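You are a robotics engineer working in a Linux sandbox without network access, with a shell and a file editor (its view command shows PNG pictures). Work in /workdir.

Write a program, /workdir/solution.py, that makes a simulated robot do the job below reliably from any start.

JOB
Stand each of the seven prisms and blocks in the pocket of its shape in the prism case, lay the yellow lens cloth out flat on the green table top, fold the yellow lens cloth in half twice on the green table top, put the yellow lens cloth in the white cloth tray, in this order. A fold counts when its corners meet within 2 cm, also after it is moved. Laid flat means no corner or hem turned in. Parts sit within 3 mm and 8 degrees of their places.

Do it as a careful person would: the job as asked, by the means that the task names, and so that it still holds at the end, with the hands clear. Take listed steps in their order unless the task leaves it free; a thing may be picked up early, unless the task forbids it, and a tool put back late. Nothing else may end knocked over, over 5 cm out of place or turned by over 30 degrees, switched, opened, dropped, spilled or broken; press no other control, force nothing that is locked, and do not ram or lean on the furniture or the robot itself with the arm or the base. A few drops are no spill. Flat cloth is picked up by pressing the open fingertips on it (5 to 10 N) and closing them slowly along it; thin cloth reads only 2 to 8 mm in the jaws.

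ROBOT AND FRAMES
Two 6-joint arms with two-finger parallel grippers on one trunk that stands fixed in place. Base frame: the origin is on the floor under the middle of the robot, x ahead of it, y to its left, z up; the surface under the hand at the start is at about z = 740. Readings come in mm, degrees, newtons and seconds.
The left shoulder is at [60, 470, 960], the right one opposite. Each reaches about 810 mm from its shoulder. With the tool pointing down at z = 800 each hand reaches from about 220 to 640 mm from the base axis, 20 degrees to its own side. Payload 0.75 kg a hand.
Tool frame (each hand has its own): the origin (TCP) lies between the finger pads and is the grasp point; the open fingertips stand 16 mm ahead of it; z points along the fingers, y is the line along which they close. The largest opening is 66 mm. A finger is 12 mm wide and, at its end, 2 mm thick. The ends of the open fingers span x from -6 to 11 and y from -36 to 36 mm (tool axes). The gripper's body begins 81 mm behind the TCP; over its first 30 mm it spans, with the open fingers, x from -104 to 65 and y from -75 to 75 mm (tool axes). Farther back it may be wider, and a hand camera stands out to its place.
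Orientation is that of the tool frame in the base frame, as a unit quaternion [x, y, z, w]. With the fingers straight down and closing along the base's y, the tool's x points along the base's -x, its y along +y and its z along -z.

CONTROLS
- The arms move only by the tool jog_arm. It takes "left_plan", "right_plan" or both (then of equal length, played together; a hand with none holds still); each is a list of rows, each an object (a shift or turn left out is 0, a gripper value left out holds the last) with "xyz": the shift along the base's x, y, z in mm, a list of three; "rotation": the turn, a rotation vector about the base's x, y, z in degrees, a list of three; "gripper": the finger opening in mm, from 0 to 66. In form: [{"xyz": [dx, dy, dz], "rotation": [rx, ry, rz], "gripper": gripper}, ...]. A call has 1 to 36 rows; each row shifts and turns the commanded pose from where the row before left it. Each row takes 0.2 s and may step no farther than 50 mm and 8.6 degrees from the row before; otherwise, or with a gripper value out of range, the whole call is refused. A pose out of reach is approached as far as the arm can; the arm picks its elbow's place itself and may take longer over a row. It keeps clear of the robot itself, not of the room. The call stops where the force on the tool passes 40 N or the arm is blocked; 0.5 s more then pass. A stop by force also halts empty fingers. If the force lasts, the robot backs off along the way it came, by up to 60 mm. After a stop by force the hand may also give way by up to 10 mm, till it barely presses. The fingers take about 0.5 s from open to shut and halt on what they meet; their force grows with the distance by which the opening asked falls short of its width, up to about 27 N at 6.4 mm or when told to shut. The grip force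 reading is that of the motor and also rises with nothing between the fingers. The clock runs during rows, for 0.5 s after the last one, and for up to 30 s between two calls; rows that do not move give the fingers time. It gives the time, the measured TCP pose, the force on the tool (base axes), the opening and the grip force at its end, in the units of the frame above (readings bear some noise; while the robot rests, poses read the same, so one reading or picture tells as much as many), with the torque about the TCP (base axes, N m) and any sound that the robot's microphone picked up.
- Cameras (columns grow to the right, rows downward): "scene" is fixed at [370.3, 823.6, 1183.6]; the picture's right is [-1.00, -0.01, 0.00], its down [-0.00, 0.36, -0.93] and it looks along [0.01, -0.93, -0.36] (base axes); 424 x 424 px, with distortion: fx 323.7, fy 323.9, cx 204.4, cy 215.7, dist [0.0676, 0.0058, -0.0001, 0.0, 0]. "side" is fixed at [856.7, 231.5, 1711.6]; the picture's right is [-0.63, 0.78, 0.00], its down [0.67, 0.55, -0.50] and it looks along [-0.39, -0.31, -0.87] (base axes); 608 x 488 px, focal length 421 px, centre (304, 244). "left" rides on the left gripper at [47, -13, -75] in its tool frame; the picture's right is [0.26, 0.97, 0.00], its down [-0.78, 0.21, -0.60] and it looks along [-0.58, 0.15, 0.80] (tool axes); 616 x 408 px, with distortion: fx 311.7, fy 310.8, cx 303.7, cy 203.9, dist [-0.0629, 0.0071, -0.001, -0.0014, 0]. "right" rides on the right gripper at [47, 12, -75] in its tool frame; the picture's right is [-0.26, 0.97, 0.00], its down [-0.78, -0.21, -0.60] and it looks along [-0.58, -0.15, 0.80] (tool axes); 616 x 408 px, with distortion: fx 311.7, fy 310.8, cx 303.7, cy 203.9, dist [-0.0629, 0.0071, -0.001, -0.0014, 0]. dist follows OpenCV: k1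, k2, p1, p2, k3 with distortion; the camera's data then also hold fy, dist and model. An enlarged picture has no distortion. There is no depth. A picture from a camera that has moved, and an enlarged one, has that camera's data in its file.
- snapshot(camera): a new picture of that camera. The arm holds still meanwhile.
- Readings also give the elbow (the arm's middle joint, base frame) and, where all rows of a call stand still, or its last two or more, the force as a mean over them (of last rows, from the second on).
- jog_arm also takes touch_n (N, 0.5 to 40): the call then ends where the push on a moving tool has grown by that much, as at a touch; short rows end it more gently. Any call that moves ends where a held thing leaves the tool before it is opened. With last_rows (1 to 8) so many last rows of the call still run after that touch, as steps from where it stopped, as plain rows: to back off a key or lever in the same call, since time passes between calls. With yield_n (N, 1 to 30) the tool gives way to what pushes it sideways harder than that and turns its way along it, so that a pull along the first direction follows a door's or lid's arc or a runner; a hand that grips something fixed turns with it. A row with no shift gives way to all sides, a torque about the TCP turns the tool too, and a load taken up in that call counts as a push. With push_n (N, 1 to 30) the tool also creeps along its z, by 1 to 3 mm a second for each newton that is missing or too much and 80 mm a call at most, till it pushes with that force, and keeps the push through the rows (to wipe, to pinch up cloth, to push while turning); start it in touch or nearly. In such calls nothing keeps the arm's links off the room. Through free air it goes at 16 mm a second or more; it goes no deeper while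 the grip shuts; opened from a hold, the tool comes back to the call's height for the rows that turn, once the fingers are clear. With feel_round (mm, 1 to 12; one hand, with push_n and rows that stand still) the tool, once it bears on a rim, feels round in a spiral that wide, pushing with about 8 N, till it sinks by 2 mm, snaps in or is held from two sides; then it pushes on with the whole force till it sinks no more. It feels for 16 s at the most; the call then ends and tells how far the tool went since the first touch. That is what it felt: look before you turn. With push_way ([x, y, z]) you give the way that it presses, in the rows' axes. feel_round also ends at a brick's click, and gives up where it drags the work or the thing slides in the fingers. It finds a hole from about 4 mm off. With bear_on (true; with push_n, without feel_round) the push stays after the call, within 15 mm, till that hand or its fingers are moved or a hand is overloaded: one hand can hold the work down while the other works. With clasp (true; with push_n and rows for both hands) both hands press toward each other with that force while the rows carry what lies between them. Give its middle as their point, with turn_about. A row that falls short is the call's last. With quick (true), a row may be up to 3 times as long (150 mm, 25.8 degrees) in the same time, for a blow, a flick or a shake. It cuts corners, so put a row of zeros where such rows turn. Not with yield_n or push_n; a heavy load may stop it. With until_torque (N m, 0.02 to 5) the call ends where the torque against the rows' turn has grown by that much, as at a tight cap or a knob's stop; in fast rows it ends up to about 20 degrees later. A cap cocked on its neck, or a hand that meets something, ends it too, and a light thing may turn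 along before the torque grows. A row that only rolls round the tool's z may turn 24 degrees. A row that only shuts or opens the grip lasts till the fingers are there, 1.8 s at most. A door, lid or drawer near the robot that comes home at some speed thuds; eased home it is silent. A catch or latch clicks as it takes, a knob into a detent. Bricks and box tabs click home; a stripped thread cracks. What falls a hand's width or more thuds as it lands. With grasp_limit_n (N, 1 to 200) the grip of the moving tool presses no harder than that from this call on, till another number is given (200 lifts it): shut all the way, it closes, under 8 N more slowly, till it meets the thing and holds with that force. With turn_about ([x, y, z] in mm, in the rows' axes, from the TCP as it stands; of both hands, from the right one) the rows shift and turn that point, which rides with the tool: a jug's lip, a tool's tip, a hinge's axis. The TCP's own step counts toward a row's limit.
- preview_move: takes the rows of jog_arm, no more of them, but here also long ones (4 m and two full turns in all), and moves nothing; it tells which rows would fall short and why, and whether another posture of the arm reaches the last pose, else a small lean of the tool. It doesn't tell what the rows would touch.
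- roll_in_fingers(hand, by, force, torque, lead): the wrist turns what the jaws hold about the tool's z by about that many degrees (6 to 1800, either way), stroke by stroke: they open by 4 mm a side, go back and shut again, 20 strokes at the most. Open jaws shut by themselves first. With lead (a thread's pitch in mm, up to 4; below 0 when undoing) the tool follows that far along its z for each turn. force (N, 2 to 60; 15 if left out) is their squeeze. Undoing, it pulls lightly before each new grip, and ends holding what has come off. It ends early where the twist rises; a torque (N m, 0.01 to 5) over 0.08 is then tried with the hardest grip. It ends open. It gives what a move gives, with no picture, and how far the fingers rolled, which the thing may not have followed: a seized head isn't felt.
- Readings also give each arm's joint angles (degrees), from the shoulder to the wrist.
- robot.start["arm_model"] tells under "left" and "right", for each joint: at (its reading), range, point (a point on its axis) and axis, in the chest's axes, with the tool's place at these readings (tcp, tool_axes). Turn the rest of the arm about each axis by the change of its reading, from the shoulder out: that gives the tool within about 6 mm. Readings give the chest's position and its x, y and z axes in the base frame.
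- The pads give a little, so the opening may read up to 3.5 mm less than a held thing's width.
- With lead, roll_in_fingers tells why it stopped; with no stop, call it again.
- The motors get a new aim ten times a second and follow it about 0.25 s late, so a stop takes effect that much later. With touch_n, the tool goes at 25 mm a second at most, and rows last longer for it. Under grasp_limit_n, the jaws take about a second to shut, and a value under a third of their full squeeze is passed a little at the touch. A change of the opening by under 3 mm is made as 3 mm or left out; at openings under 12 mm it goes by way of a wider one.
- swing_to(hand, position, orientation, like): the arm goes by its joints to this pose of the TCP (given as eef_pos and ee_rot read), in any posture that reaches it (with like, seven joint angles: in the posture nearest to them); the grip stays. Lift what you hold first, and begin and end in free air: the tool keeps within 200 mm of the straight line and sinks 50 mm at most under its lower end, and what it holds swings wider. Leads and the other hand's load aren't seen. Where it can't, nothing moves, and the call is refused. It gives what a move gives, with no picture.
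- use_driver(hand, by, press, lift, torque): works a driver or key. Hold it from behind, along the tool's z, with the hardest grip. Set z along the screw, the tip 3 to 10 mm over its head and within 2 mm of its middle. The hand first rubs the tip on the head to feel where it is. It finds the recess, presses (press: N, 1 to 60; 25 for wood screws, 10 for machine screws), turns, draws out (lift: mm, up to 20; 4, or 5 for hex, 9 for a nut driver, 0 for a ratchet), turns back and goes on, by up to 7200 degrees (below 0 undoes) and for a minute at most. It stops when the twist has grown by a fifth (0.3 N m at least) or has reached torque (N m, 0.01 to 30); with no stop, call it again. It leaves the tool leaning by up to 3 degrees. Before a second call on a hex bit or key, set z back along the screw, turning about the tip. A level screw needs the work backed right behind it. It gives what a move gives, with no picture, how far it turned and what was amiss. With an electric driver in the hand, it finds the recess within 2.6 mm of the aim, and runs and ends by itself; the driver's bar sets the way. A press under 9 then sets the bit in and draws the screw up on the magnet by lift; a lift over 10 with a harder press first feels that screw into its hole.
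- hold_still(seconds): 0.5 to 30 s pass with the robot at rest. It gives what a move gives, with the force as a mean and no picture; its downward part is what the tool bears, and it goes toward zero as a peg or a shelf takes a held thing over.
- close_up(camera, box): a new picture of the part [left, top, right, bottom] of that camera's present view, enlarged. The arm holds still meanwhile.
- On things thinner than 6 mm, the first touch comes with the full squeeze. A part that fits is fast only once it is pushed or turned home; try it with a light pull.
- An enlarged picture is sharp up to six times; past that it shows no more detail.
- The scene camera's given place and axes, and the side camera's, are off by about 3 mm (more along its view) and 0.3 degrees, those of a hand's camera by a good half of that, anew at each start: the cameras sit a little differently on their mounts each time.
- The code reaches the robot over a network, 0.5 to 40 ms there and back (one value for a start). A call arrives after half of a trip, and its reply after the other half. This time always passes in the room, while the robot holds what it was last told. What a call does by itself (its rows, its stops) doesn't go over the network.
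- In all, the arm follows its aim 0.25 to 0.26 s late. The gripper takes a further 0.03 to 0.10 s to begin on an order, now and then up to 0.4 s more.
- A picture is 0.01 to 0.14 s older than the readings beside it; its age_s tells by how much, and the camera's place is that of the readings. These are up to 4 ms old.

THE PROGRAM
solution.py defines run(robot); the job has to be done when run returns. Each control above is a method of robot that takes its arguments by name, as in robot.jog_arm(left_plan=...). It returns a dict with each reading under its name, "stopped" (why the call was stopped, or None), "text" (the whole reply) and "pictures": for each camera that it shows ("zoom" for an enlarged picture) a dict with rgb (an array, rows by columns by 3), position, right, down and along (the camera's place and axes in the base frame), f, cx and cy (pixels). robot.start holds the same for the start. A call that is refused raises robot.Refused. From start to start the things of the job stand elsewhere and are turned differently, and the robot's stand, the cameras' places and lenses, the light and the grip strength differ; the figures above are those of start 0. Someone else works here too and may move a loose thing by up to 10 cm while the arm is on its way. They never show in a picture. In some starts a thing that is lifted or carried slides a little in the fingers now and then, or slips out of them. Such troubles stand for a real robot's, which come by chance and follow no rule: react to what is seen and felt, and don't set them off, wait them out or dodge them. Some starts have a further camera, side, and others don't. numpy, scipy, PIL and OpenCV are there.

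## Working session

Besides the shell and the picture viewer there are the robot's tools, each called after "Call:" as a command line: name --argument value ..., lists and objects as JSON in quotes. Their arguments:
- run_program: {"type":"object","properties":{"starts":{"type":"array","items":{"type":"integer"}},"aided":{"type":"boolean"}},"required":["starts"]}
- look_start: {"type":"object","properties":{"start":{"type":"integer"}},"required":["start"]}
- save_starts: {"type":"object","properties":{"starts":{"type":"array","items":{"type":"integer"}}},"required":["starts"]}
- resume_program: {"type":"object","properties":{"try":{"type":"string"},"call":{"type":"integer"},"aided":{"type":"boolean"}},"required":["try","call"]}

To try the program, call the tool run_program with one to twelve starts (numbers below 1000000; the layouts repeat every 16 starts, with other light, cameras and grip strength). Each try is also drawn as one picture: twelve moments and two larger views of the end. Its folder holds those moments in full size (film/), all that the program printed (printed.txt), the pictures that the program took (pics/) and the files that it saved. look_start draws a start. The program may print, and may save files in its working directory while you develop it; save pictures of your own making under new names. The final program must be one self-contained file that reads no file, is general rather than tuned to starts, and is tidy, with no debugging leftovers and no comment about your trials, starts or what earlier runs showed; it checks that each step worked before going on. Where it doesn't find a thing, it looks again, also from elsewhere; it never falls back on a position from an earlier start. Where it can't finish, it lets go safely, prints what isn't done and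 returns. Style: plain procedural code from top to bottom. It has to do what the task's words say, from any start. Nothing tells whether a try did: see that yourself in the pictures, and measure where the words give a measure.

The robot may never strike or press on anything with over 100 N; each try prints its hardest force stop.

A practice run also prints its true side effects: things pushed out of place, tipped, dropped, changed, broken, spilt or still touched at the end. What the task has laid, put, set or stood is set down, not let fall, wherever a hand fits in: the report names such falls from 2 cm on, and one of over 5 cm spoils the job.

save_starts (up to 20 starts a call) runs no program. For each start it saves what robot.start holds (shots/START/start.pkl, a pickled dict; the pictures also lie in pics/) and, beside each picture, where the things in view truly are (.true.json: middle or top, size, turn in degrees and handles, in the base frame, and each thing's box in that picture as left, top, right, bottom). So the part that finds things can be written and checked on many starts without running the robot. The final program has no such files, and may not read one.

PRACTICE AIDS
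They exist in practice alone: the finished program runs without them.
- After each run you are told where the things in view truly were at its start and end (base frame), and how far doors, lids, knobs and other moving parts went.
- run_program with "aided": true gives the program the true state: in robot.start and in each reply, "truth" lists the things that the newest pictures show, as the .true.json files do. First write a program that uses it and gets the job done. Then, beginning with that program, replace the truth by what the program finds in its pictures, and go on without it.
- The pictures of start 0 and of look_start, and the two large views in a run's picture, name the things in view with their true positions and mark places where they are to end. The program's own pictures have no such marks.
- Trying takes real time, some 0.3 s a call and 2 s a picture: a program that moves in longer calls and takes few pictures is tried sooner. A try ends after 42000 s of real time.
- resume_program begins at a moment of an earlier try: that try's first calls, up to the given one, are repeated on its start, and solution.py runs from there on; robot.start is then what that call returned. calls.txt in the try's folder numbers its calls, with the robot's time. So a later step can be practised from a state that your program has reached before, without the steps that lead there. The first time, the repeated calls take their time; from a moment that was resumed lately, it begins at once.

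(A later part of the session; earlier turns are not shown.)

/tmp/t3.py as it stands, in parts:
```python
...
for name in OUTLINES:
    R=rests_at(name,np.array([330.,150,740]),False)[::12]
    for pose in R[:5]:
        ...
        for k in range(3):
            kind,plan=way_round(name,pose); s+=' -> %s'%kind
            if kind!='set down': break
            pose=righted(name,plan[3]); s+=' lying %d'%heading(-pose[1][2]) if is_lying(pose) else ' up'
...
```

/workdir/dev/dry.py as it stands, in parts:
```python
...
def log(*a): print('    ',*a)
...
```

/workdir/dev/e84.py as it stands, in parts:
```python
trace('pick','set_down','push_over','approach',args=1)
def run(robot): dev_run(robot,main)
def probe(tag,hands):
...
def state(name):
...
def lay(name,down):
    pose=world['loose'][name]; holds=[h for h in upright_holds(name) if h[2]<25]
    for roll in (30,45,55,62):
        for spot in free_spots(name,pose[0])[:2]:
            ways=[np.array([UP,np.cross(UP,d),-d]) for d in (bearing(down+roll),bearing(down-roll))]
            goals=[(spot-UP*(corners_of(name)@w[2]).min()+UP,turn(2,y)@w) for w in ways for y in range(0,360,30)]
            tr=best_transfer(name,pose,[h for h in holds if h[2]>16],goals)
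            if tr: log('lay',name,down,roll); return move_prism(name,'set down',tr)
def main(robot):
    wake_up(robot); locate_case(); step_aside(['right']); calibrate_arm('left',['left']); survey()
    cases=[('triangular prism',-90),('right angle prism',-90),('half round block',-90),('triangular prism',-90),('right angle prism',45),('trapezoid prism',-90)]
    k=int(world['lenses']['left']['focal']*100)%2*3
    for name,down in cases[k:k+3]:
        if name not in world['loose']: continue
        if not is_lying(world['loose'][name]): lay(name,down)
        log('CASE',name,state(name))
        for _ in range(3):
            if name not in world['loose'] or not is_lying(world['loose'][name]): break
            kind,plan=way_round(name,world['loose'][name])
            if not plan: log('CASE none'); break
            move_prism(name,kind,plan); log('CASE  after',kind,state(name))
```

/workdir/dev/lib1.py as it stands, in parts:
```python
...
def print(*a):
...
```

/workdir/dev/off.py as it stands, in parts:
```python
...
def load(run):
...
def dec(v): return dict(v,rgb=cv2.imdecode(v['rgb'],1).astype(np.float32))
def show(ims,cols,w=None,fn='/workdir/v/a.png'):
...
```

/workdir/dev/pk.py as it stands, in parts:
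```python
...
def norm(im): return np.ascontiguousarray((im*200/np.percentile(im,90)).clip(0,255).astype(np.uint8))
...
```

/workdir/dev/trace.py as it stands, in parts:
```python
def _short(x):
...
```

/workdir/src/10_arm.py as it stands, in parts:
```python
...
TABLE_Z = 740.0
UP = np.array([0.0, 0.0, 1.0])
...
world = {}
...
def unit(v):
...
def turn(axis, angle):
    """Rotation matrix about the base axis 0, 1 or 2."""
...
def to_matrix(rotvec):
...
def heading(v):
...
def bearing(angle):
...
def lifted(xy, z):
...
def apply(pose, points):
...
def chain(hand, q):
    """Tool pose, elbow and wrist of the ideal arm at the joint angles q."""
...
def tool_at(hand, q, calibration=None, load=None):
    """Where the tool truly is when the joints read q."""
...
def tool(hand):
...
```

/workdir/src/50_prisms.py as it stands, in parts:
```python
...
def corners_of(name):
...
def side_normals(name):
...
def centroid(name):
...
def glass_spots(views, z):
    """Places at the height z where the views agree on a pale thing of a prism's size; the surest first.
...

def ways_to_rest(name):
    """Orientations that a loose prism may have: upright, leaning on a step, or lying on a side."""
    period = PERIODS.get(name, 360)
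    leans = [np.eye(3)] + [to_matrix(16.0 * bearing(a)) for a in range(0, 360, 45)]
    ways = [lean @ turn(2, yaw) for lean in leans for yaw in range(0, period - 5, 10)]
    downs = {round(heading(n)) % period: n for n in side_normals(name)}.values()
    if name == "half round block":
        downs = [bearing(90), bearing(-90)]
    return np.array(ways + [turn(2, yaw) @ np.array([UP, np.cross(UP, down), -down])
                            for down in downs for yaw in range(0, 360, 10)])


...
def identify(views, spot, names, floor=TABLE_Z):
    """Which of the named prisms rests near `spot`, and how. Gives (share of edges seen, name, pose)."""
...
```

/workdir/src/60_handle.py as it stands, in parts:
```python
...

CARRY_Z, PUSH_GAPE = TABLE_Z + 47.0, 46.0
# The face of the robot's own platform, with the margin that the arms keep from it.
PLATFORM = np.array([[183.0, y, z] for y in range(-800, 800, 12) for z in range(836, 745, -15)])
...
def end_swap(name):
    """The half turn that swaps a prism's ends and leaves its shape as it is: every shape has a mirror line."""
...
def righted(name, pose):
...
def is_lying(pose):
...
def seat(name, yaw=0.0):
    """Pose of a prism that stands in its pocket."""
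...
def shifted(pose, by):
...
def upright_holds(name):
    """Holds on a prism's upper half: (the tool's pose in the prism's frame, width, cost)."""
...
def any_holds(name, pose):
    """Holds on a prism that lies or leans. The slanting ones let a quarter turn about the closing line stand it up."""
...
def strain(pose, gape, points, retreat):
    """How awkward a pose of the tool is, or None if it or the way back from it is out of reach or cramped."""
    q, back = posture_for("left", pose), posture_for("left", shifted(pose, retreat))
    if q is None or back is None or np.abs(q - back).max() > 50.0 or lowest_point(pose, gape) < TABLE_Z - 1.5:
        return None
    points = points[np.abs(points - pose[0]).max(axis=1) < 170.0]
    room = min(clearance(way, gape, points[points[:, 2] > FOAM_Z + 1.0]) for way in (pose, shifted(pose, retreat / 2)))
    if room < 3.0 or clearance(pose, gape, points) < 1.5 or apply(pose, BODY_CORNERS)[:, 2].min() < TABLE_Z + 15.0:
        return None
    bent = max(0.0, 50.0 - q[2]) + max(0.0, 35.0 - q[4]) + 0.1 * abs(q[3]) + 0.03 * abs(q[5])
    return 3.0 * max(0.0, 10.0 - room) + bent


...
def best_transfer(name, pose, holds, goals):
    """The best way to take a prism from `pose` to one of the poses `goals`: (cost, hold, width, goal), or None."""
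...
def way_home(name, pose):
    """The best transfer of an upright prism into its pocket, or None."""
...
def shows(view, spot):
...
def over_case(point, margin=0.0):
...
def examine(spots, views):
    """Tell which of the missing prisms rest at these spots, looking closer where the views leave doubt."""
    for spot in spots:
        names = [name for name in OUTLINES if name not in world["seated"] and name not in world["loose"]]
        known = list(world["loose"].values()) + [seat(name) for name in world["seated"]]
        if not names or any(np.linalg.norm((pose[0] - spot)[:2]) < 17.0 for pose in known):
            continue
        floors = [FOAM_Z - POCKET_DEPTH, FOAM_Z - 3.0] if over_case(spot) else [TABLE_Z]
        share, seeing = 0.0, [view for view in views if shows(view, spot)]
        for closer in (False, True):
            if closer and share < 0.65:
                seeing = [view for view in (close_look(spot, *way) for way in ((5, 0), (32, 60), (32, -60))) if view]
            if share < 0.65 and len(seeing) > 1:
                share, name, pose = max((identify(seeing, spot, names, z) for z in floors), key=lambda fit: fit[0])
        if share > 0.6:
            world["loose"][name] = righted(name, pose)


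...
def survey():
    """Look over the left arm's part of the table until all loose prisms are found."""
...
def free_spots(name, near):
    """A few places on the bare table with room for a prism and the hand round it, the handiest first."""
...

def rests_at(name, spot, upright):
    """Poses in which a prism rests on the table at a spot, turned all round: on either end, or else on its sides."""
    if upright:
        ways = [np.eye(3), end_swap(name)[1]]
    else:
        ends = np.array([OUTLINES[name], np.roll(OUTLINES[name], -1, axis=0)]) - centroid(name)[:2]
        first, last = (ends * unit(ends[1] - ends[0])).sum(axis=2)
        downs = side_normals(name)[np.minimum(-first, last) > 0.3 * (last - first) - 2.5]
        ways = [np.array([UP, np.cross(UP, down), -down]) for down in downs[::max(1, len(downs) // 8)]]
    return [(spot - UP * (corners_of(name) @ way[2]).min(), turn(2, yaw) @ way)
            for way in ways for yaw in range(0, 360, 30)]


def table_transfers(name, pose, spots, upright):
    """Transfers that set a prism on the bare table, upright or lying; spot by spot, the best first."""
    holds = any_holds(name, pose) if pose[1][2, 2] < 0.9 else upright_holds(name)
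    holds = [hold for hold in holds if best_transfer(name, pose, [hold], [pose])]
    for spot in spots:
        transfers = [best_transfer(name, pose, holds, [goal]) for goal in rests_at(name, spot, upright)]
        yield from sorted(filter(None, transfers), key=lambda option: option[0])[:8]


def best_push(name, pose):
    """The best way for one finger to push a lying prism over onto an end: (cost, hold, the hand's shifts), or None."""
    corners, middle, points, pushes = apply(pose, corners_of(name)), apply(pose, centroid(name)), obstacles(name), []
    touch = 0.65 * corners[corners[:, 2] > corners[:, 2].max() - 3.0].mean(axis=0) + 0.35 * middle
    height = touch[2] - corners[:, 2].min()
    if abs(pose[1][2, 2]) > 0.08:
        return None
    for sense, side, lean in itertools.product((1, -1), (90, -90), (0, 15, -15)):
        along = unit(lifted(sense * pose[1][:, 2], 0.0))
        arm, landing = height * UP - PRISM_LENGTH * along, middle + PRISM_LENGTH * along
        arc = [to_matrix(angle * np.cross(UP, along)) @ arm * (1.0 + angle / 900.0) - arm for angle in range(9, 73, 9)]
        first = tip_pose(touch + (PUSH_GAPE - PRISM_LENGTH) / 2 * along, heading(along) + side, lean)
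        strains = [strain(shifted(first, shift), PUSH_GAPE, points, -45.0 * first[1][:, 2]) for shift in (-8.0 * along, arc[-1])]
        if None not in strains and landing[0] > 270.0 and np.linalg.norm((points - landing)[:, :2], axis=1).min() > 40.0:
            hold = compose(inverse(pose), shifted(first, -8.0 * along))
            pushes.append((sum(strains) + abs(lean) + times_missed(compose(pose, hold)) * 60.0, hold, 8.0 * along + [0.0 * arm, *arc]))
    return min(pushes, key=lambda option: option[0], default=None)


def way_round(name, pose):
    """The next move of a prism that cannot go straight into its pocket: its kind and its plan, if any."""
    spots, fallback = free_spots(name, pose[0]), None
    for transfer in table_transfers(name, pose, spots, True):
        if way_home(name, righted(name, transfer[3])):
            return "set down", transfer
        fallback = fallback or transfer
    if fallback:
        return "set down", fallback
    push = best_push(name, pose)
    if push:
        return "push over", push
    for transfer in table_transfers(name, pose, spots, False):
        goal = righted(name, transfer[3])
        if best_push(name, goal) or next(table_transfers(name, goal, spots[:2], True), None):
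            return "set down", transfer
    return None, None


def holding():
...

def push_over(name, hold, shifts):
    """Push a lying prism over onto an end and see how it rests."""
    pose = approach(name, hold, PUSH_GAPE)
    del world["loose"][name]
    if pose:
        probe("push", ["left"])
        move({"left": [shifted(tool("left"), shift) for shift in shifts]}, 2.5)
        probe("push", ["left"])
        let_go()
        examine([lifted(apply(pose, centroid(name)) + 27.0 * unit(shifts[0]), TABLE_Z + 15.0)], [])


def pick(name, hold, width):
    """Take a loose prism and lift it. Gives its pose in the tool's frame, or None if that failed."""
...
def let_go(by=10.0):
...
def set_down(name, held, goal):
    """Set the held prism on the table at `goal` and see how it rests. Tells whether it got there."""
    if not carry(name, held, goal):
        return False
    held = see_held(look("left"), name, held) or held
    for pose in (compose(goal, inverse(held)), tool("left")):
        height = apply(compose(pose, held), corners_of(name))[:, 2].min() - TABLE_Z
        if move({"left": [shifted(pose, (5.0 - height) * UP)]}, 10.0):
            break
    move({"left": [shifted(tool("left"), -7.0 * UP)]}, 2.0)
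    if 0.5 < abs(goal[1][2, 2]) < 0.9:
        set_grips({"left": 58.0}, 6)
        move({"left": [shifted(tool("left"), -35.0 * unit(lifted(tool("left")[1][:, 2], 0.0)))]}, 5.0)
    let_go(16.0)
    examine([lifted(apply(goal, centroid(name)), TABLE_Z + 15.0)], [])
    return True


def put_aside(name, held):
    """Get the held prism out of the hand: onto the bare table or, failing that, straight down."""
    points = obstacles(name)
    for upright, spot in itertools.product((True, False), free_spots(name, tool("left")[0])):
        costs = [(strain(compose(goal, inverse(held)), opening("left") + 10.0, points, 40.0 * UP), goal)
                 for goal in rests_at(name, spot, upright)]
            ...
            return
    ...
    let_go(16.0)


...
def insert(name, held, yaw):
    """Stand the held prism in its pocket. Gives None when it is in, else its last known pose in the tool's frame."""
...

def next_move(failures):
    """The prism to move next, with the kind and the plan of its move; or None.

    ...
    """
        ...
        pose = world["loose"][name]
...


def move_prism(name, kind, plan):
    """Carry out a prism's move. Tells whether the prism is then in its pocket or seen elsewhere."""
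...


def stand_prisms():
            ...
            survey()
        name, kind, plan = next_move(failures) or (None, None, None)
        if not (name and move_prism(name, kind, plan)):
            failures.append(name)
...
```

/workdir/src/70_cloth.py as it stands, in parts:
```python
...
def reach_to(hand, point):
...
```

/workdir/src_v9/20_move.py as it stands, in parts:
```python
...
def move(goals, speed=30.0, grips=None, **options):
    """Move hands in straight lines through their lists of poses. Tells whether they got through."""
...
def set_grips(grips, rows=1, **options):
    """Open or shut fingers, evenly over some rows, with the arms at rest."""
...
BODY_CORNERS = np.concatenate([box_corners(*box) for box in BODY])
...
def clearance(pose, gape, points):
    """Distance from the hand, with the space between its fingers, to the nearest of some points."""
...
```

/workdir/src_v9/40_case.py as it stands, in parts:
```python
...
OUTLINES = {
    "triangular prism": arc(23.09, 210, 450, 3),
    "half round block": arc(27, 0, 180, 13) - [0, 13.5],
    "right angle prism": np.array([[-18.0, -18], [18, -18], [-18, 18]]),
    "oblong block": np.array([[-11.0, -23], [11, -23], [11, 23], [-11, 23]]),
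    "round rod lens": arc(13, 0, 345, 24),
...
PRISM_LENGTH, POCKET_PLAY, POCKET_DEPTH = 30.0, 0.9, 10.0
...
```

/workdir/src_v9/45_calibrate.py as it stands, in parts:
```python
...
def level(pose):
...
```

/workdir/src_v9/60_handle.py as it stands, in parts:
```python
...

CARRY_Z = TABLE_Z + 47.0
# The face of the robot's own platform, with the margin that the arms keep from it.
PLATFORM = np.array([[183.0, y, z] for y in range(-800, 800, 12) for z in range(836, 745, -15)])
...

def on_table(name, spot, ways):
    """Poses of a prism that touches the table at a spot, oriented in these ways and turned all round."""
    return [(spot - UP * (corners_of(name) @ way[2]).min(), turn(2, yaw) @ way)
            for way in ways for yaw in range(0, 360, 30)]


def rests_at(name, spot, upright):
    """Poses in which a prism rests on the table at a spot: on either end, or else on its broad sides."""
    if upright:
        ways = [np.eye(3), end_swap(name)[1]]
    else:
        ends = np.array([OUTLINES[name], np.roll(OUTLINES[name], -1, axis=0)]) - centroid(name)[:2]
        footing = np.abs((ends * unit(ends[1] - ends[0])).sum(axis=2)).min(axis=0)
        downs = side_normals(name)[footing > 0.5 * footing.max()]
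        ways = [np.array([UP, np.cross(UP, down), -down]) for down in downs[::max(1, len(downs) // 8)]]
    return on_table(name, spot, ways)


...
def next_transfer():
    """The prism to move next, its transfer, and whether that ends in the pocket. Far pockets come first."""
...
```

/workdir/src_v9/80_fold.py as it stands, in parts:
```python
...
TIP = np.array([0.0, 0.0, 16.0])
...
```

View /workdir/v/a.png

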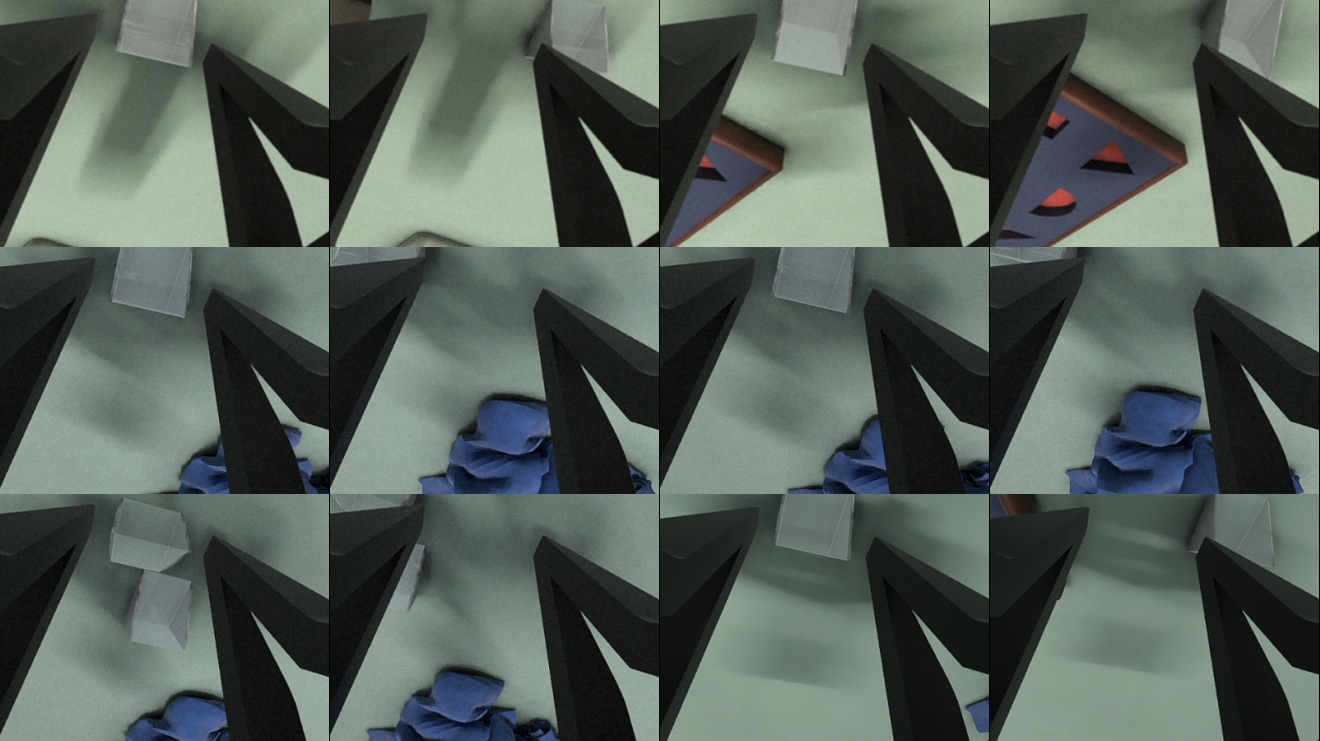

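```bash
cd /workdir && python3 - <<'E'
import sys; sys.path.insert(0,'dev'); from ed import F
f=F('src/60_handle.py')
f.rep("CARRY_Z, PUSH_GAPE = TABLE_Z + 47.0, 46.0\n","CARRY_Z = TABLE_Z + 47.0\n")
f.set('push_over','')
f.set('rests_at','''def on_table(name, spot, ways):
    """Poses of a prism that touches the table at a spot, oriented in these ways and turned all round."""
    return [(spot - UP * (corners_of(name) @ way[2]).min(), turn(2, yaw) @ way)
            for way in ways for yaw in range(0, 360, 30)]


def on_ends(name):
    return [np.eye(3), end_swap(name)[1]]


def on_sides(name):
    """The orientations in which a prism lies steadily on a side."""
    ends = np.array([OUTLINES[name], np.roll(OUTLINES[name], -1, axis=0)]) - centroid(name)[:2]
    first, last = (ends * unit(ends[1] - ends[0])).sum(axis=2)
    downs = side_normals(name)[np.minimum(-first, last) > 0.3 * (last - first) - 2.5]
    return [lying_on(down) for down in downs[::max(1, len(downs) // 8)]]
''')
f.set('table_transfers','''def table_transfers(name, pose, spots, ways):
    """Transfers that set a prism on the bare table, oriented in one of these ways; spot by spot, the best first."""
    holds = any_holds(name, pose) if pose[1][2, 2] < 0.9 else upright_holds(name)
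    holds = [hold for hold in holds if best_transfer(name, pose, [hold], [pose])]
    for spot in spots:
        transfers = [best_transfer(name, pose, holds, [goal]) for goal in on_table(name, spot, ways)]
        yield from sorted(filter(None, transfers), key=lambda option: option[0])[:8]
''')
f.set('best_push','''def tipping_transfers(name, pose, spots):
    """Transfers that take a lying prism by its ends, high up, and lean it on an edge so that it settles upright."""
    sides, corners = side_normals(name), corners_of(name)
    down = sides[(sides @ pose[1][2]).argmin()]
    depth = (corners - centroid(name)) @ down
    if not is_lying(pose) or not 11.0 < depth.max() < -depth.min():
        return
    tips = 0.65 * centroid(name) + 0.35 * corners[depth < depth.min() + 1.0].mean(axis=0)
    holds = [((tips - TIP[2] * down, np.c_[np.cross(axis, down), axis, down]), PRISM_LENGTH, 0.0) for axis in (UP, -UP)]
    ways = [turn(1, tilt) @ lying_on(down) for tilt in (60.0, -60.0)]
    yield from filter(None, (best_transfer(name, pose, holds, on_table(name, spot, ways)) for spot in spots))


def standing_transfers(name, pose, spots):
    return itertools.chain(table_transfers(name, pose, spots, on_ends(name)), tipping_transfers(name, pose, spots))
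''')
f.set('way_round','''def way_round(name, pose):
    """A transfer to the bare table that brings a prism nearer to going into its pocket, or None.

    At best it stands the prism up; else it lays it where it can be stood up, or rolls it over to another side.
    """
    spots, fallback = free_spots(name, pose[0]), None
    for transfer in standing_transfers(name, pose, spots):
        goal = righted(name, transfer[3])
        if goal[1][2, 2] > 0.99 and way_home(name, goal):
            return transfer
        fallback = fallback or transfer
    lying = (transfer for transfer in table_transfers(name, pose, spots[:3], on_sides(name))
             if any(standing_transfers(name, righted(name, transfer[3]), spots[:2])))
    rolling = table_transfers(name, pose, spots, [pose[1] @ turn(2, roll) for roll in (88.0, -88.0)])
    return fallback or next(itertools.chain(lying, rolling), None)
''')
f.rep('''    for upright, spot in itertools.product((True, False), free_spots(name, tool("left")[0])):''','''    for ways, spot in itertools.product((on_ends(name), on_sides(name)), free_spots(name, tool("left")[0])):''')
f.rep("for goal in rests_at(name, spot, upright)]","for goal in on_table(name, spot, ways)]")
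f.rep('''    if room < 3.0 or clearance(pose, gape, points) < 1.5 or apply(pose, BODY_CORNERS)[:, 2].min() < TABLE_Z + 15.0:
''','''    least = TABLE_Z + (2.0 if abs(pose[1][2, 1]) > 0.8 else 15.0)
    if room < 3.0 or clearance(pose, gape, points) < 1.5 or apply(pose, BODY_CORNERS)[:, 2].min() < least:
''')
f.rep('''        set_grips({"left": 58.0}, 6)
''','''        probe("push", ["left"])
        set_grips({"left": 46.0}, 5)
        probe("push", ["left"])
''')
f.rep('''0.0)))]}, 5.0)
''','''0.0)))]}, 5.0)
        probe("push", ["left"])
''')
f.set('next_move','''def next_transfer(failures):
    """The prism to move next, its transfer, and whether that is a way round; three times None if there is none.

    Prisms whose transfers have failed come last. Else straight ones come first, off the case and to the far pockets.
    """
    order = [(failures.count(name), detour, not over_case(pose[0]), -reach_to("left", seat(name)[0]), name)
             for name, pose in world["loose"].items() for detour in {is_lying(pose), True}]
    for _, detour, _, _, name in sorted(order):
        transfer = (way_round if detour else way_home)(name, world["loose"][name])
        if transfer:
            return name, transfer, detour
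    return None, None, None
''')
f.set('move_prism','''def move_prism(name, transfer, detour):
    """Carry out a prism's transfer. Tells whether it is then in its pocket or, after a way round, seen on the table."""
    _, hold, width, goal = transfer
    held = pick(name, hold, width)
    if held is None:
        return False
    if not detour:
        yaw = heading((world["case"][1].T @ goal[1])[:, 0])
        held = insert(name, held, yaw)
        world["case"] = level(world["case"])
        if held is None:
            world["seated"][name] = yaw
            return True
    elif set_down(name, held, goal):
        return name in world["loose"]
    if holding():
        put_aside(name, held)
    return False
''')
f.rep('''        name, kind, plan = next_move(failures) or (None, None, None)
        if not (name and move_prism(name, kind, plan)):''','''        name, transfer, detour = next_transfer(failures)
        if not (transfer and move_prism(name, transfer, detour)):''')
f=F('src/50_prisms.py')
f.rep('''    return np.array(ways + [turn(2, yaw) @ np.array([UP, np.cross(UP, down), -down])
                            for down in downs for yaw in range(0, 360, 10)])''','''    return np.array(ways + [turn(2, yaw) @ lying_on(down) for down in downs for yaw in range(0, 360, 10)])''')
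f.rep("def ways_to_rest(name):","""def lying_on(down):
    return np.array([UP, np.cross(UP, down), -down])


def ways_to_rest(name):""")
f.rep("downs = [bearing(90), bearing(-90)]","downs = [bearing(angle) for angle in (-90, 72, 90, 108)]")
E
sed -i "s/'push_over','approach'/'approach'/; s/move_prism(name,'set down',tr)/move_prism(name,tr,True)/" dev/e84.py
python3 - <<'E'
s=open('/workdir/dev/e84.py').read()
s=s[:s.index("    cases=")]+'''    cases=[('triangular prism',-90),('right angle prism',-90),('right angle prism',45),('trapezoid prism',-90)]
    k=2*(TRUTH['prism case']['centre'][1]>400 or TRUTH['prism case']['yaw']>80)
    for name,down in cases[k:k+2]:
        if len(world['loose'])<7: survey()
        if name not in world['loose']: continue
        if not is_lying(world['loose'][name]): lay(name,down)
        log('CASE',name,state(name))
        for _ in range(2):
            if len(world['loose'])<7: survey()
            if name not in world['loose'] or not is_lying(world['loose'][name]): break
            plan=way_round(name,world['loose'][name])
            if not plan: log('CASE none'); break
            move_prism(name,plan,True); log('CASE  after',_short(plan[3]),state(name))
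'''
s=s.replace("if h[2]<25]","if h[2]<25 or (name[0]!='h' and down!=-90 or name[:3]=='tra') and h[2]>106]").replace("for roll in (30,45,55,62)","for roll in (0,30,45,55,62)")
open('/workdir/dev/e84.py','w').write(s)
s=open('/tmp/t3.py').read()
s=s.replace("rests_at(name,np.array([330.,150,740]),False)","on_table(name,np.array([330.,150,740]),on_sides(name))").replace("kind,plan=way_round(name,pose); s+=' -> %s'%kind","plan=way_round(name,pose)").replace("if kind!='set down'","if not plan").replace("' up'","' up %.2f'%pose[1][2,2]")
open('/tmp/t3.py','w').write(s)
E
python3 /tmp/t3.py | grep -v "cube\|rod\|oblong"; dev/mk.sh dev/e84.py
```

```text
triangular prism -90  up 0.87 1.9s
triangular prism 30  up 0.87 1.9s
triangular prism 150  up 0.87 1.9s
half round block 83  up 1.00 0.9s
half round block 97  up 1.00 0.9s
half round block -90  up 0.87 2.0s
right angle prism -90  up 0.87 2.0s
right angle prism 45  lying 133 up 1.00 20.9s
right angle prism -180  up 0.87 2.2s
trapezoid prism -90  lying -2 up 1.00 19.2s
trapezoid prism 90  up 1.00 0.8s
```

Call:
run_program --starts '[14,30,1,2,10]' --aided true

```text
start 14: the program ran to its end; ended at 124 s after 93 calls; force stops 0; side effects: none; picture: runs/111_start14/film.png
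truly, at the start (base frame, mm): prism case middle [533.0, 256.0, 749.0], turned -65.0 degrees; triangular prism middle [250.0, 103.0, 749.0], turned 161.0 degrees; half round block middle [281.0, 357.0, 761.0], turned -74.0 degrees; right angle prism middle [346.0, 351.0, 761.0], turned -27.0 degrees; oblong block middle [253.0, 245.0, 761.0], turned -10.0 degrees; round rod lens middle [319.0, 104.0, 755.0], turned -153.0 degrees; splitter cube middle [361.0, 260.0, 758.0], turned -177.0 degrees; trapezoid prism middle [332.0, 203.0, 761.0], turned 172.0 degrees; yellow lens cloth middle [538.0, -396.0, 760.0], its own corners [[531.0, -311.0, 741.0], [566.0, -400.0, 744.0], [564.0, -526.0, 741.0], [509.0, -399.0, 760.0]], 19% lying open; green table top top [585.0, 200.0, 740.0], turned -90.0 degrees; white cloth tray inside top [339.0, -387.0, 743.0], turned -101.0 degrees; black pad middle [285.0, 250.0, 743.0], turned -90.0 degrees; white cloth tray middle [339.0, -387.0, 752.0], turned -101.0 degrees
truly, at the end (base frame, mm): prism case middle [533.0, 256.0, 749.0], turned -65.0 degrees; triangular prism middle [475.0, 481.0, 749.0], turned 149.0 degrees; half round block middle [281.0, 357.0, 761.0], turned -74.0 degrees; right angle prism middle [346.0, 351.0, 761.0], turned -27.0 degrees; oblong block middle [253.0, 245.0, 761.0], turned -10.0 degrees; round rod lens middle [319.0, 104.0, 755.0], turned -153.0 degrees; splitter cube middle [361.0, 260.0, 758.0], turned -177.0 degrees; trapezoid prism middle [332.0, 203.0, 761.0], turned 172.0 degrees; yellow lens cloth middle [538.0, -396.0, 760.0], its own corners [[531.0, -311.0, 741.0], [566.0, -400.0, 744.0], [564.0, -526.0, 741.0], [509.0, -399.0, 760.0]], 19% lying open; green table top top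 [585.0, 200.0, 740.0], turned -90.0 degrees; white cloth tray inside top [339.0, -387.0, 743.0], turned -101.0 degrees; blue t-shirt middle [537.0, 772.0, 784.0], its own corners (two of the hem, then the upper outer ends) [[443.0, 764.0, 743.0], [548.0, 791.0, 742.0], [457.0, 643.0, 752.0], [468.0, 832.0, 741.0]], the middle of its top edge [648.0, 740.0, 745.0], 12% lying open; white cloth tray middle [339.0, -387.0, 752.0], turned -101.0 degrees; black pad middle [285.0, 250.0, 743.0], turned -90.0 degrees

start 30: the program ran to its end; ended at 575 s after 362 calls; force stops 0; side effects: none; picture: runs/111_start30/film.png
truly, at the start (base frame, mm): prism case middle [533.0, 256.0, 749.0], turned -65.0 degrees; triangular prism middle [250.0, 103.0, 749.0], turned 161.0 degrees; half round block middle [281.0, 357.0, 761.0], turned -74.0 degrees; right angle prism middle [346.0, 351.0, 761.0], turned -27.0 degrees; oblong block middle [253.0, 245.0, 761.0], turned -10.0 degrees; round rod lens middle [319.0, 104.0, 755.0], turned -153.0 degrees; splitter cube middle [361.0, 260.0, 758.0], turned -177.0 degrees; trapezoid prism middle [332.0, 203.0, 761.0], turned 172.0 degrees; yellow lens cloth middle [538.0, -396.0, 760.0], its own corners [[531.0, -311.0, 741.0], [566.0, -400.0, 744.0], [564.0, -526.0, 741.0], [509.0, -399.0, 760.0]], 19% lying open; green table top top [585.0, 200.0, 740.0], turned -90.0 degrees; white cloth tray inside top [339.0, -387.0, 743.0], turned -101.0 degrees; black pad middle [285.0, 250.0, 743.0], turned -90.0 degrees; white cloth tray middle [339.0, -387.0, 752.0], turned -101.0 degrees
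truly, at the end (base frame, mm): prism case middle [533.0, 256.0, 749.0], turned -65.0 degrees; triangular prism middle [406.0, 499.0, 755.0], turned -31.0 degrees; half round block middle [281.0, 357.0, 761.0], turned -74.0 degrees; right angle prism middle [346.0, 351.0, 761.0], turned -27.0 degrees; oblong block middle [253.0, 245.0, 761.0], turned -10.0 degrees; round rod lens middle [319.0, 104.0, 755.0], turned -153.0 degrees; splitter cube middle [361.0, 260.0, 758.0], turned -177.0 degrees; trapezoid prism middle [332.0, 203.0, 761.0], turned 172.0 degrees; yellow lens cloth middle [538.0, -396.0, 760.0], its own corners [[531.0, -311.0, 741.0], [566.0, -400.0, 744.0], [564.0, -526.0, 741.0], [509.0, -399.0, 760.0]], 19% lying open; green table top top [585.0, 200.0, 740.0], turned -90.0 degrees; white cloth tray inside top [339.0, -387.0, 743.0], turned -101.0 degrees; black pad middle [285.0, 250.0, 743.0], turned -90.0 degrees; white cloth tray middle [339.0, -387.0, 752.0], turned -101.0 degrees

start 1: the program ran to its end; ended at 215 s after 144 calls; force stops 0; side effects: none; picture: runs/111_start1/film.png
truly, at the start (base frame, mm): prism case middle [589.0, 359.0, 749.0], turned -54.0 degrees; triangular prism middle [312.0, 317.0, 761.0], turned -65.0 degrees; half round block middle [307.0, 475.0, 761.0], turned -98.0 degrees; right angle prism middle [387.0, 527.0, 761.0], turned 12.0 degrees; oblong block middle [303.0, 395.0, 761.0], turned -10.0 degrees; round rod lens middle [398.0, 250.0, 755.0], turned 97.0 degrees; splitter cube middle [365.0, 428.0, 761.0], turned -70.0 degrees; trapezoid prism middle [383.0, 337.0, 761.0], turned 130.0 degrees; yellow lens cloth middle [562.0, -253.0, 755.0], its own corners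 [[566.0, -176.0, 741.0], [595.0, -231.0, 742.0], [619.0, -382.0, 741.0], [512.0, -257.0, 745.0]], 23% lying open; green table top top [635.0, 350.0, 740.0], turned -90.0 degrees; white cloth tray inside top [383.0, -244.0, 743.0], turned -106.0 degrees; white cloth tray middle [383.0, -244.0, 752.0], turned -106.0 degrees; black pad middle [335.0, 400.0, 743.0], turned -90.0 degrees
truly, at the end (base frame, mm): prism case middle [589.0, 359.0, 749.0], turned -54.0 degrees; triangular prism middle [344.0, 161.0, 755.0], turned -121.0 degrees; half round block middle [307.0, 475.0, 761.0], turned -98.0 degrees; right angle prism middle [477.0, 558.0, 755.0], turned 177.0 degrees; oblong block middle [303.0, 395.0, 761.0], turned -10.0 degrees; round rod lens middle [398.0, 250.0, 755.0], turned 97.0 degrees; splitter cube middle [365.0, 428.0, 761.0], turned -70.0 degrees; trapezoid prism middle [383.0, 337.0, 761.0], turned 130.0 degrees; yellow lens cloth middle [562.0, -253.0, 755.0], its own corners [[566.0, -176.0, 741.0], [595.0, -231.0, 742.0], [619.0, -382.0, 741.0], [512.0, -257.0, 745.0]], 23% lying open; green table top top [635.0, 350.0, 740.0], turned -90.0 degrees; white cloth tray inside top [383.0, -244.0, 743.0], turned -106.0 degrees; black pad middle [335.0, 400.0, 743.0], turned -90.0 degrees; white cloth tray middle [383.0, -244.0, 752.0], turned -106.0 degrees; blue t-shirt middle [587.0, 922.0, 784.0], its own corners (two of the hem, then the upper outer ends) [[493.0, 914.0, 743.0], [598.0, 941.0, 742.0], [507.0, 793.0, 752.0], [518.0, 982.0, 741.0]], the middle of its top edge [698.0, 890.0, 745.0], 12% lying open

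start 2: the program ran to its end; ended at 393 s after 262 calls; force stops 0; side effects: none; picture: runs/111_start2/film.png
truly, at the start (base frame, mm): prism case middle [595.0, 148.0, 749.0], turned 59.0 degrees; triangular prism middle [310.0, 96.0, 761.0], turned 166.0 degrees; half round block middle [312.0, 303.0, 761.0], turned 87.0 degrees; right angle prism middle [392.0, 304.0, 761.0], turned 145.0 degrees; oblong block middle [308.0, 196.0, 761.0], turned -10.0 degrees; round rod lens middle [400.0, 104.0, 761.0], turned -106.0 degrees; splitter cube middle [359.0, 234.0, 761.0], turned 96.0 degrees; trapezoid prism middle [388.0, 161.0, 761.0], turned 113.0 degrees; yellow lens cloth middle [555.0, -416.0, 763.0], its own corners [[519.0, -325.0, 741.0], [560.0, -422.0, 740.0], [642.0, -512.0, 741.0], [488.0, -449.0, 762.0]], 21% lying open; green table top top [635.0, 150.0, 740.0], turned -90.0 degrees; white cloth tray inside top [369.0, -392.0, 743.0], turned -79.0 degrees; white cloth tray middle [369.0, -392.0, 752.0], turned -79.0 degrees; black pad middle [340.0, 201.0, 743.0], turned -90.0 degrees
truly, at the end (base frame, mm): prism case middle [595.0, 148.0, 749.0], turned 59.0 degrees; triangular prism middle [473.0, 390.0, 755.0], turned 87.0 degrees; half round block middle [312.0, 303.0, 761.0], turned 87.0 degrees; right angle prism middle [381.0, 620.0, 758.0], turned -91.0 degrees; oblong block middle [308.0, 196.0, 761.0], turned -10.0 degrees; round rod lens middle [400.0, 104.0, 761.0], turned -106.0 degrees; splitter cube middle [359.0, 234.0, 761.0], turned 96.0 degrees; trapezoid prism middle [388.0, 161.0, 761.0], turned 113.0 degrees; yellow lens cloth middle [555.0, -416.0, 763.0], its own corners [[519.0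, -325.0, 741.0], [560.0, -422.0, 740.0], [642.0, -512.0, 741.0], [488.0, -449.0, 762.0]], 21% lying open; green table top top [635.0, 150.0, 740.0], turned -90.0 degrees; white cloth tray inside top [369.0, -392.0, 743.0], turned -79.0 degrees; blue t-shirt middle [587.0, 722.0, 782.0], its own corners (two of the hem, then the upper outer ends) [[493.0, 714.0, 743.0], [598.0, 741.0, 742.0], [508.0, 592.0, 753.0], [518.0, 782.0, 741.0]], the middle of its top edge [698.0, 690.0, 745.0], 12% lying open; white cloth tray middle [369.0, -392.0, 752.0], turned -79.0 degrees

start 10: the program ran to its end; ended at 52 s after 33 calls; force stops 0; side effects: none; picture: runs/111_start10/film.png
truly, at the start (base frame, mm): prism case middle [564.0, 441.0, 749.0], turned -11.0 degrees; triangular prism middle [309.0, 318.0, 761.0], turned -66.0 degrees; half round block middle [307.0, 476.0, 761.0], turned -99.0 degrees; right angle prism middle [371.0, 484.0, 761.0], turned -81.0 degrees; oblong block middle [302.0, 396.0, 761.0], turned -11.0 degrees; round rod lens middle [354.0, 380.0, 761.0], turned -103.0 degrees; splitter cube middle [364.0, 427.0, 761.0], turned -71.0 degrees; trapezoid prism middle [489.0, 299.0, 755.0], turned -176.0 degrees; yellow lens cloth middle [583.0, -275.0, 758.0], its own corners [[530.0, -202.0, 741.0], [605.0, -254.0, 740.0], [648.0, -397.0, 741.0], [555.0, -251.0, 778.0]], 20% lying open; green table top top [635.0, 350.0, 740.0], turned -90.0 degrees; white cloth tray inside top [370.0, -211.0, 743.0], turned -83.0 degrees; black pad middle [334.0, 400.0, 743.0], turned -91.0 degrees; white cloth tray middle [370.0, -211.0, 752.0], turned -83.0 degrees
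truly, at the end (base frame, mm): prism case middle [564.0, 441.0, 749.0], turned -11.0 degrees; triangular prism middle [309.0, 318.0, 761.0], turned -66.0 degrees; half round block middle [307.0, 476.0, 761.0], turned -99.0 degrees; right angle prism middle [371.0, 484.0, 761.0], turned -81.0 degrees; oblong block middle [302.0, 396.0, 761.0], turned -11.0 degrees; round rod lens middle [354.0, 380.0, 761.0], turned -103.0 degrees; splitter cube middle [364.0, 427.0, 761.0], turned -71.0 degrees; trapezoid prism middle [489.0, 299.0, 755.0], turned -176.0 degrees; yellow lens cloth middle [583.0, -275.0, 758.0], its own corners [[530.0, -202.0, 741.0], [605.0, -254.0, 740.0], [648.0, -397.0, 741.0], [555.0, -251.0, 778.0]], 20% lying open; green table top top [635.0, 350.0, 740.0], turned -90.0 degrees; white cloth tray inside top [370.0, -211.0, 743.0], turned -83.0 degrees; black pad middle [334.0, 400.0, 743.0], turned -91.0 degrees; white cloth tray middle [370.0, -211.0, 752.0], turned -83.0 degrees
```

```bash
cd /workdir; for r in runs/111*; do echo $r; grep -h "CASE\|Error\|STOPPED" $r/out.txt | cut -c1-190; done
```

```text
runs/111_start1
[68 107s] CASE triangular prism ([341.0, 163.0, 749.0], 90, [723.0, 775.0], ('<[342.8, 148.6, 751.1] tilt90 yaw90>', 150))
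[97 144s] CASE  after <[340.0, 145.0, 758.8] tilt30 yaw64> ([344.0, 161.0, 755.0], 180, [740.0, 770.0], ('<[350.3, 148.2, 755.1] tilt2 yaw58>', 89))
[117 181s] CASE right angle prism ([481.0, 550.0, 758.0], 90, [740.0, 776.0], ('<[490.6, 538.1, 756.5] tilt88 yaw102>', 179))
[144 215s] CASE  after <[485.0, 535.0, 762.0] tilt30 yaw90> ([477.0, 558.0, 755.0], 180, [740.0, 770.0], ('<[486.9, 546.5, 754.6] tilt1 yaw86>', 152))
runs/111_start10
[33 52s] CASE right angle prism ([371.0, 484.0, 761.0], 0, [746.0, 776.0], ('<[378.3, 480.7, 759.5] tilt0 yaw-82>', 71))
[33 52s] CASE trapezoid prism ([489.0, 299.0, 755.0], 0, [740.0, 770.0], ('<[494.5, 293.5, 754.4] tilt1 yaw-177>', 16))
runs/111_start14
[37 57s] CASE triangular prism ([250.0, 103.0, 749.0], 90, [723.0, 774.0], ('<[260.1, 104.5, 749.3] tilt90 yaw-18>', 30))
[65 92s] CASE  after <[490.0, 495.0, 758.8] tilt150 yaw-86> ([478.0, 483.0, 749.0], 90, [723.0, 775.0], ('<[484.2, 485.6, 750.5] tilt90 yaw-31>', 150))
[93 124s] CASE  after <[490.0, 495.0, 758.8] tilt150 yaw26> ([475.0, 481.0, 749.0], 90, [723.0, 774.0], ('<[481.4, 483.8, 750.1] tilt90 yaw-31>', 149))
[93 124s] CASE right angle prism ([346.0, 351.0, 761.0], 0, [746.0, 776.0], ('<[349.2, 354.3, 760.3] tilt1 yaw-26>', -17))
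runs/111_start2
[56 94s] CASE triangular prism ([484.0, 439.0, 749.0], 90, [723.0, 775.0], ('<[493.6, 445.4, 751.6] tilt89 yaw30>', 149))
[83 132s] CASE  after <[490.0, 445.0, 758.8] tilt30 yaw-26> ([473.0, 452.0, 749.0], 90, [723.0, 775.0], None)
[130 200s] CASE  after <[475.0, 380.0, 758.8] tilt150 yaw-86> ([473.0, 390.0, 755.0], 0, [740.0, 770.0], None)
[170 264s] CASE right angle prism ([475.0, 511.0, 758.0], 90, [740.0, 776.0], ('<[480.5, 515.7, 757.6] tilt90 yaw92>', 180))
[198 300s] CASE  after <[480.0, 525.0, 762.0] tilt150 yaw-60> ([465.0, 541.0, 758.0], 90, [740.0, 776.0], None)
[262 393s] CASE  after <[405.0, 625.0, 762.0] tilt30 yaw-90> ([381.0, 620.0, 758.0], 90, [740.0, 776.0], None)
runs/111_start30
[157 258s] CASE triangular prism ([250.0, 103.0, 749.0], 90, [723.0, 774.0], ('<[259.6, 104.7, 750.8] tilt90 yaw161>', 150))
[243 390s] CASE  after <[490.0, 495.0, 758.8] tilt30 yaw-154> ([477.0, 479.0, 749.0], 90, [723.0, 774.0], ('<[483.2, 482.5, 750.4] tilt89 yaw-32>', 150))
[298 472s] CASE  after <[395.0, 510.0, 758.8] tilt150 yaw-146> ([406.0, 499.0, 755.0], 180, [740.0, 770.0], None)
[350 555s] CASE right angle prism ([346.0, 351.0, 761.0], 0, [746.0, 776.0], ('<[349.0, 354.8, 760.5] tilt1 yaw-26>', -70))
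```

```bash
cd /workdir && cat > /tmp/g.py <<'E'
exec(open('/workdir/dev/off.py').read())
ims=[]
for run in ('111_start1','111_start14','111_start2'):
    L=load(run)
    for v in L['views']:
        if v['tag']=='film:push':
            ims.append(dec(v)['rgb'][30:250,160:460]); P=tool_at('left',v['q']); print(run,v['n'],P[0][2].round(1),'beta %.1f'%np.degrees(np.arcsin(abs(P[1][2,1]))),'x tilt %.1f'%np.degrees(np.arcsin(P[1][2,0])),v['opening'])
show(ims[:24],6,250)
E
python3 /tmp/g.py | awk 'NR%3==1'
```

```text
111_start1 85 771.1 beta 59.3 x tilt 0.7 29.0
111_start1 132 770.9 beta 60.0 x tilt 0.5 29.0
111_start14 54 768.2 beta 60.7 x tilt -1.9 28.7
111_start14 82 770.0 beta 60.9 x tilt -0.3 28.7
111_start2 72 769.7 beta 61.4 x tilt -1.1 28.8
111_start2 118 769.4 beta 59.8 x tilt -0.3 28.8
111_start2 187 772.7 beta 63.1 x tilt -2.1 28.6
111_start2 251 770.3 beta 61.3 x tilt -1.7 29.0
```

View /workdir/v/a.png

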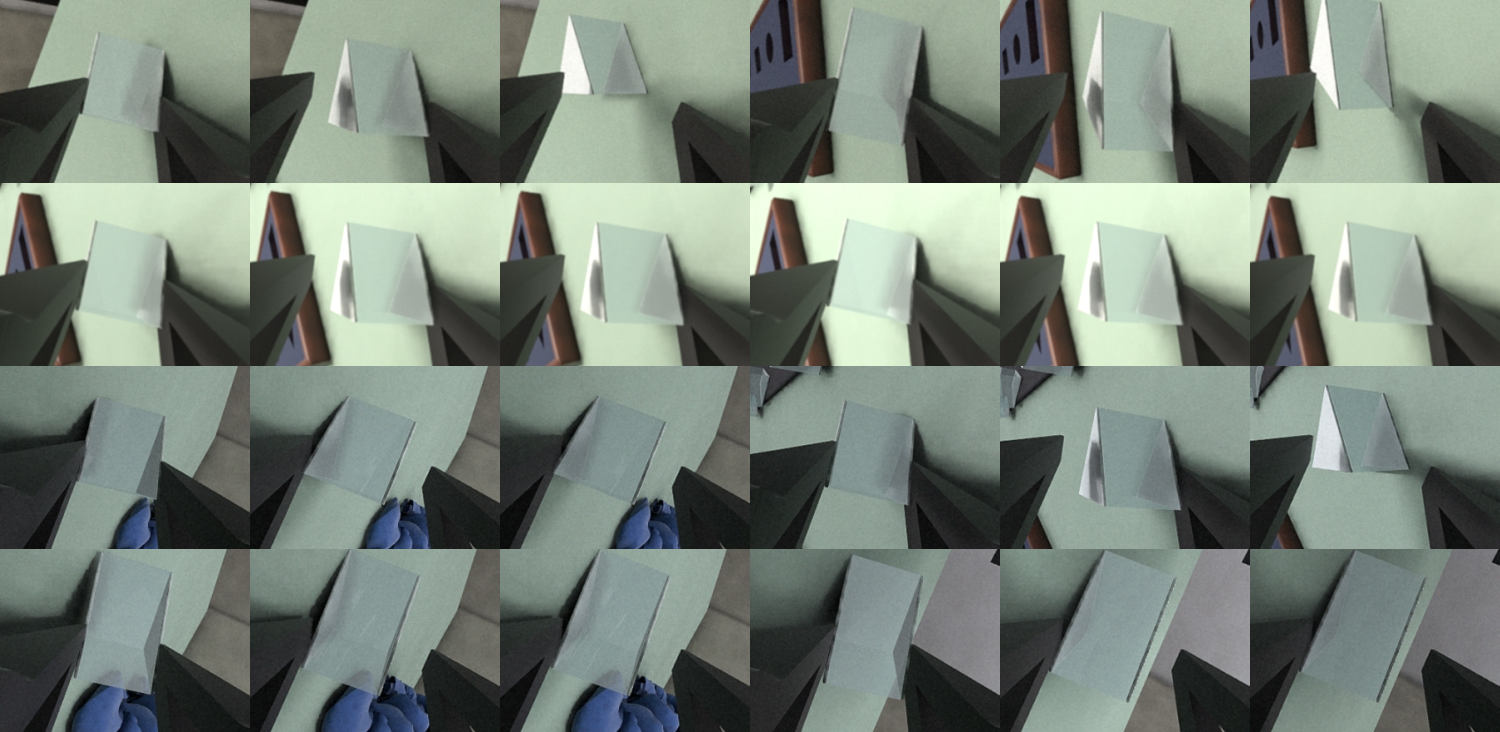

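```bash
cd /workdir && python3 - <<'E'
import sys; sys.path.insert(0,'dev'); from ed import F
f=F('src/60_handle.py')
s=f.fn('set_down'); a=s.index('        probe("push"'); b=s.index('    let_go(16.0)')
f.set('set_down','''def slip_from_under():
    """Open the fingers on a leaning prism and draw the lower one away, turned steep so that the prism slides off it."""
    set_grips({"left": 56.0}, 6)
    position, R = tool("left")
    back, pivot = -unit(lifted(R[:, 2], 0.0)), TIP - [0.0, 28.0 * np.sign(R[2, 1]), 0.0]
    steep = to_matrix(38.0 * np.cross(back, UP)) @ R
    pose = (position + (R - steep) @ pivot, steep)
    probe("push", ["left"])
    move({"left": [pose, shifted(pose, 14.0 * back)]}, 4.0)
    probe("push", ["left"])


'''+s[:a]+'        slip_from_under()\n'+s[b:])
f.rep('''            if share < 0.65 and len(seeing) > 1:
''','''            if share < 0.65 and len(seeing) > 1:
                if closer:
                    spot = next((s for s in glass_spots(seeing, spot[2]) if np.linalg.norm(s - spot) < 20.0), spot)
''')
E
cat > /tmp/g.py <<'E'
exec(open('/workdir/dev/off.py').read())
ims=[]
L=load('111_start30'); V=[dec(v) for v in L['views'] if 21<v['n']<=100 and v['camera']=='left']
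print([(v['n'],int(v['focal'])) for v in V]); W=[v for v in V if v['focal']<400][:6]
for p in glass_spots(W,TABLE_Z+16):
    if p[0]>225 and not over_case(p,-5):
        s=[v for v in W if shows(v,p)]; r=identify(s,p,list(OUTLINES)); print(p,len(s),round(r[0],2),r[1],r[2][0])
show([v['rgb'] for v in V[1:13]],4,330)
E
python3 /tmp/g.py | cut -c1-500
```

```text
[(23, 311), (25, 311), (27, 311), (29, 311), (31, 311), (33, 311), (35, 909), (37, 718), (39, 807), (41, 677), (43, 677), (45, 311), (47, 311), (49, 311), (51, 311), (53, 311), (55, 311), (57, 787), (59, 690), (61, 840), (63, 664), (67, 311), (69, 311), (71, 311), (73, 311), (75, 311), (77, 667), (79, 771), (81, 819), (83, 701), (85, 874), (87, 745), (89, 823), (91, 676), (93, 311), (95, 311), (97, 311), (99, 311)]
[260.83 238.   756.  ] 2 0.73 splitter cube [253.24 240.39 755.62]
[279.03 359.28 756.  ] 4 0.77 half round block [283.54 361.1  760.47]
[340.77 350.37 756.  ] 4 0.74 right angle prism [349.16 354.81 760.2 ]
[364.73 264.77 756.  ] 4 0.77 splitter cube [364.61 264.46 756.97]
[333.77 209.1  756.  ] 3 0.84 trapezoid prism [336.   206.84 760.15]
[323.14 106.16 756.  ] 4 0.7 round rod lens [323.39 107.93 754.14]
[262.32 105.39 756.  ] 3 0.61 triangular prism [259.91 105.65 752.22]
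[262.05 114.05 756.  ] 3 0.61 triangular prism [259.94 105.67 752.32]
```

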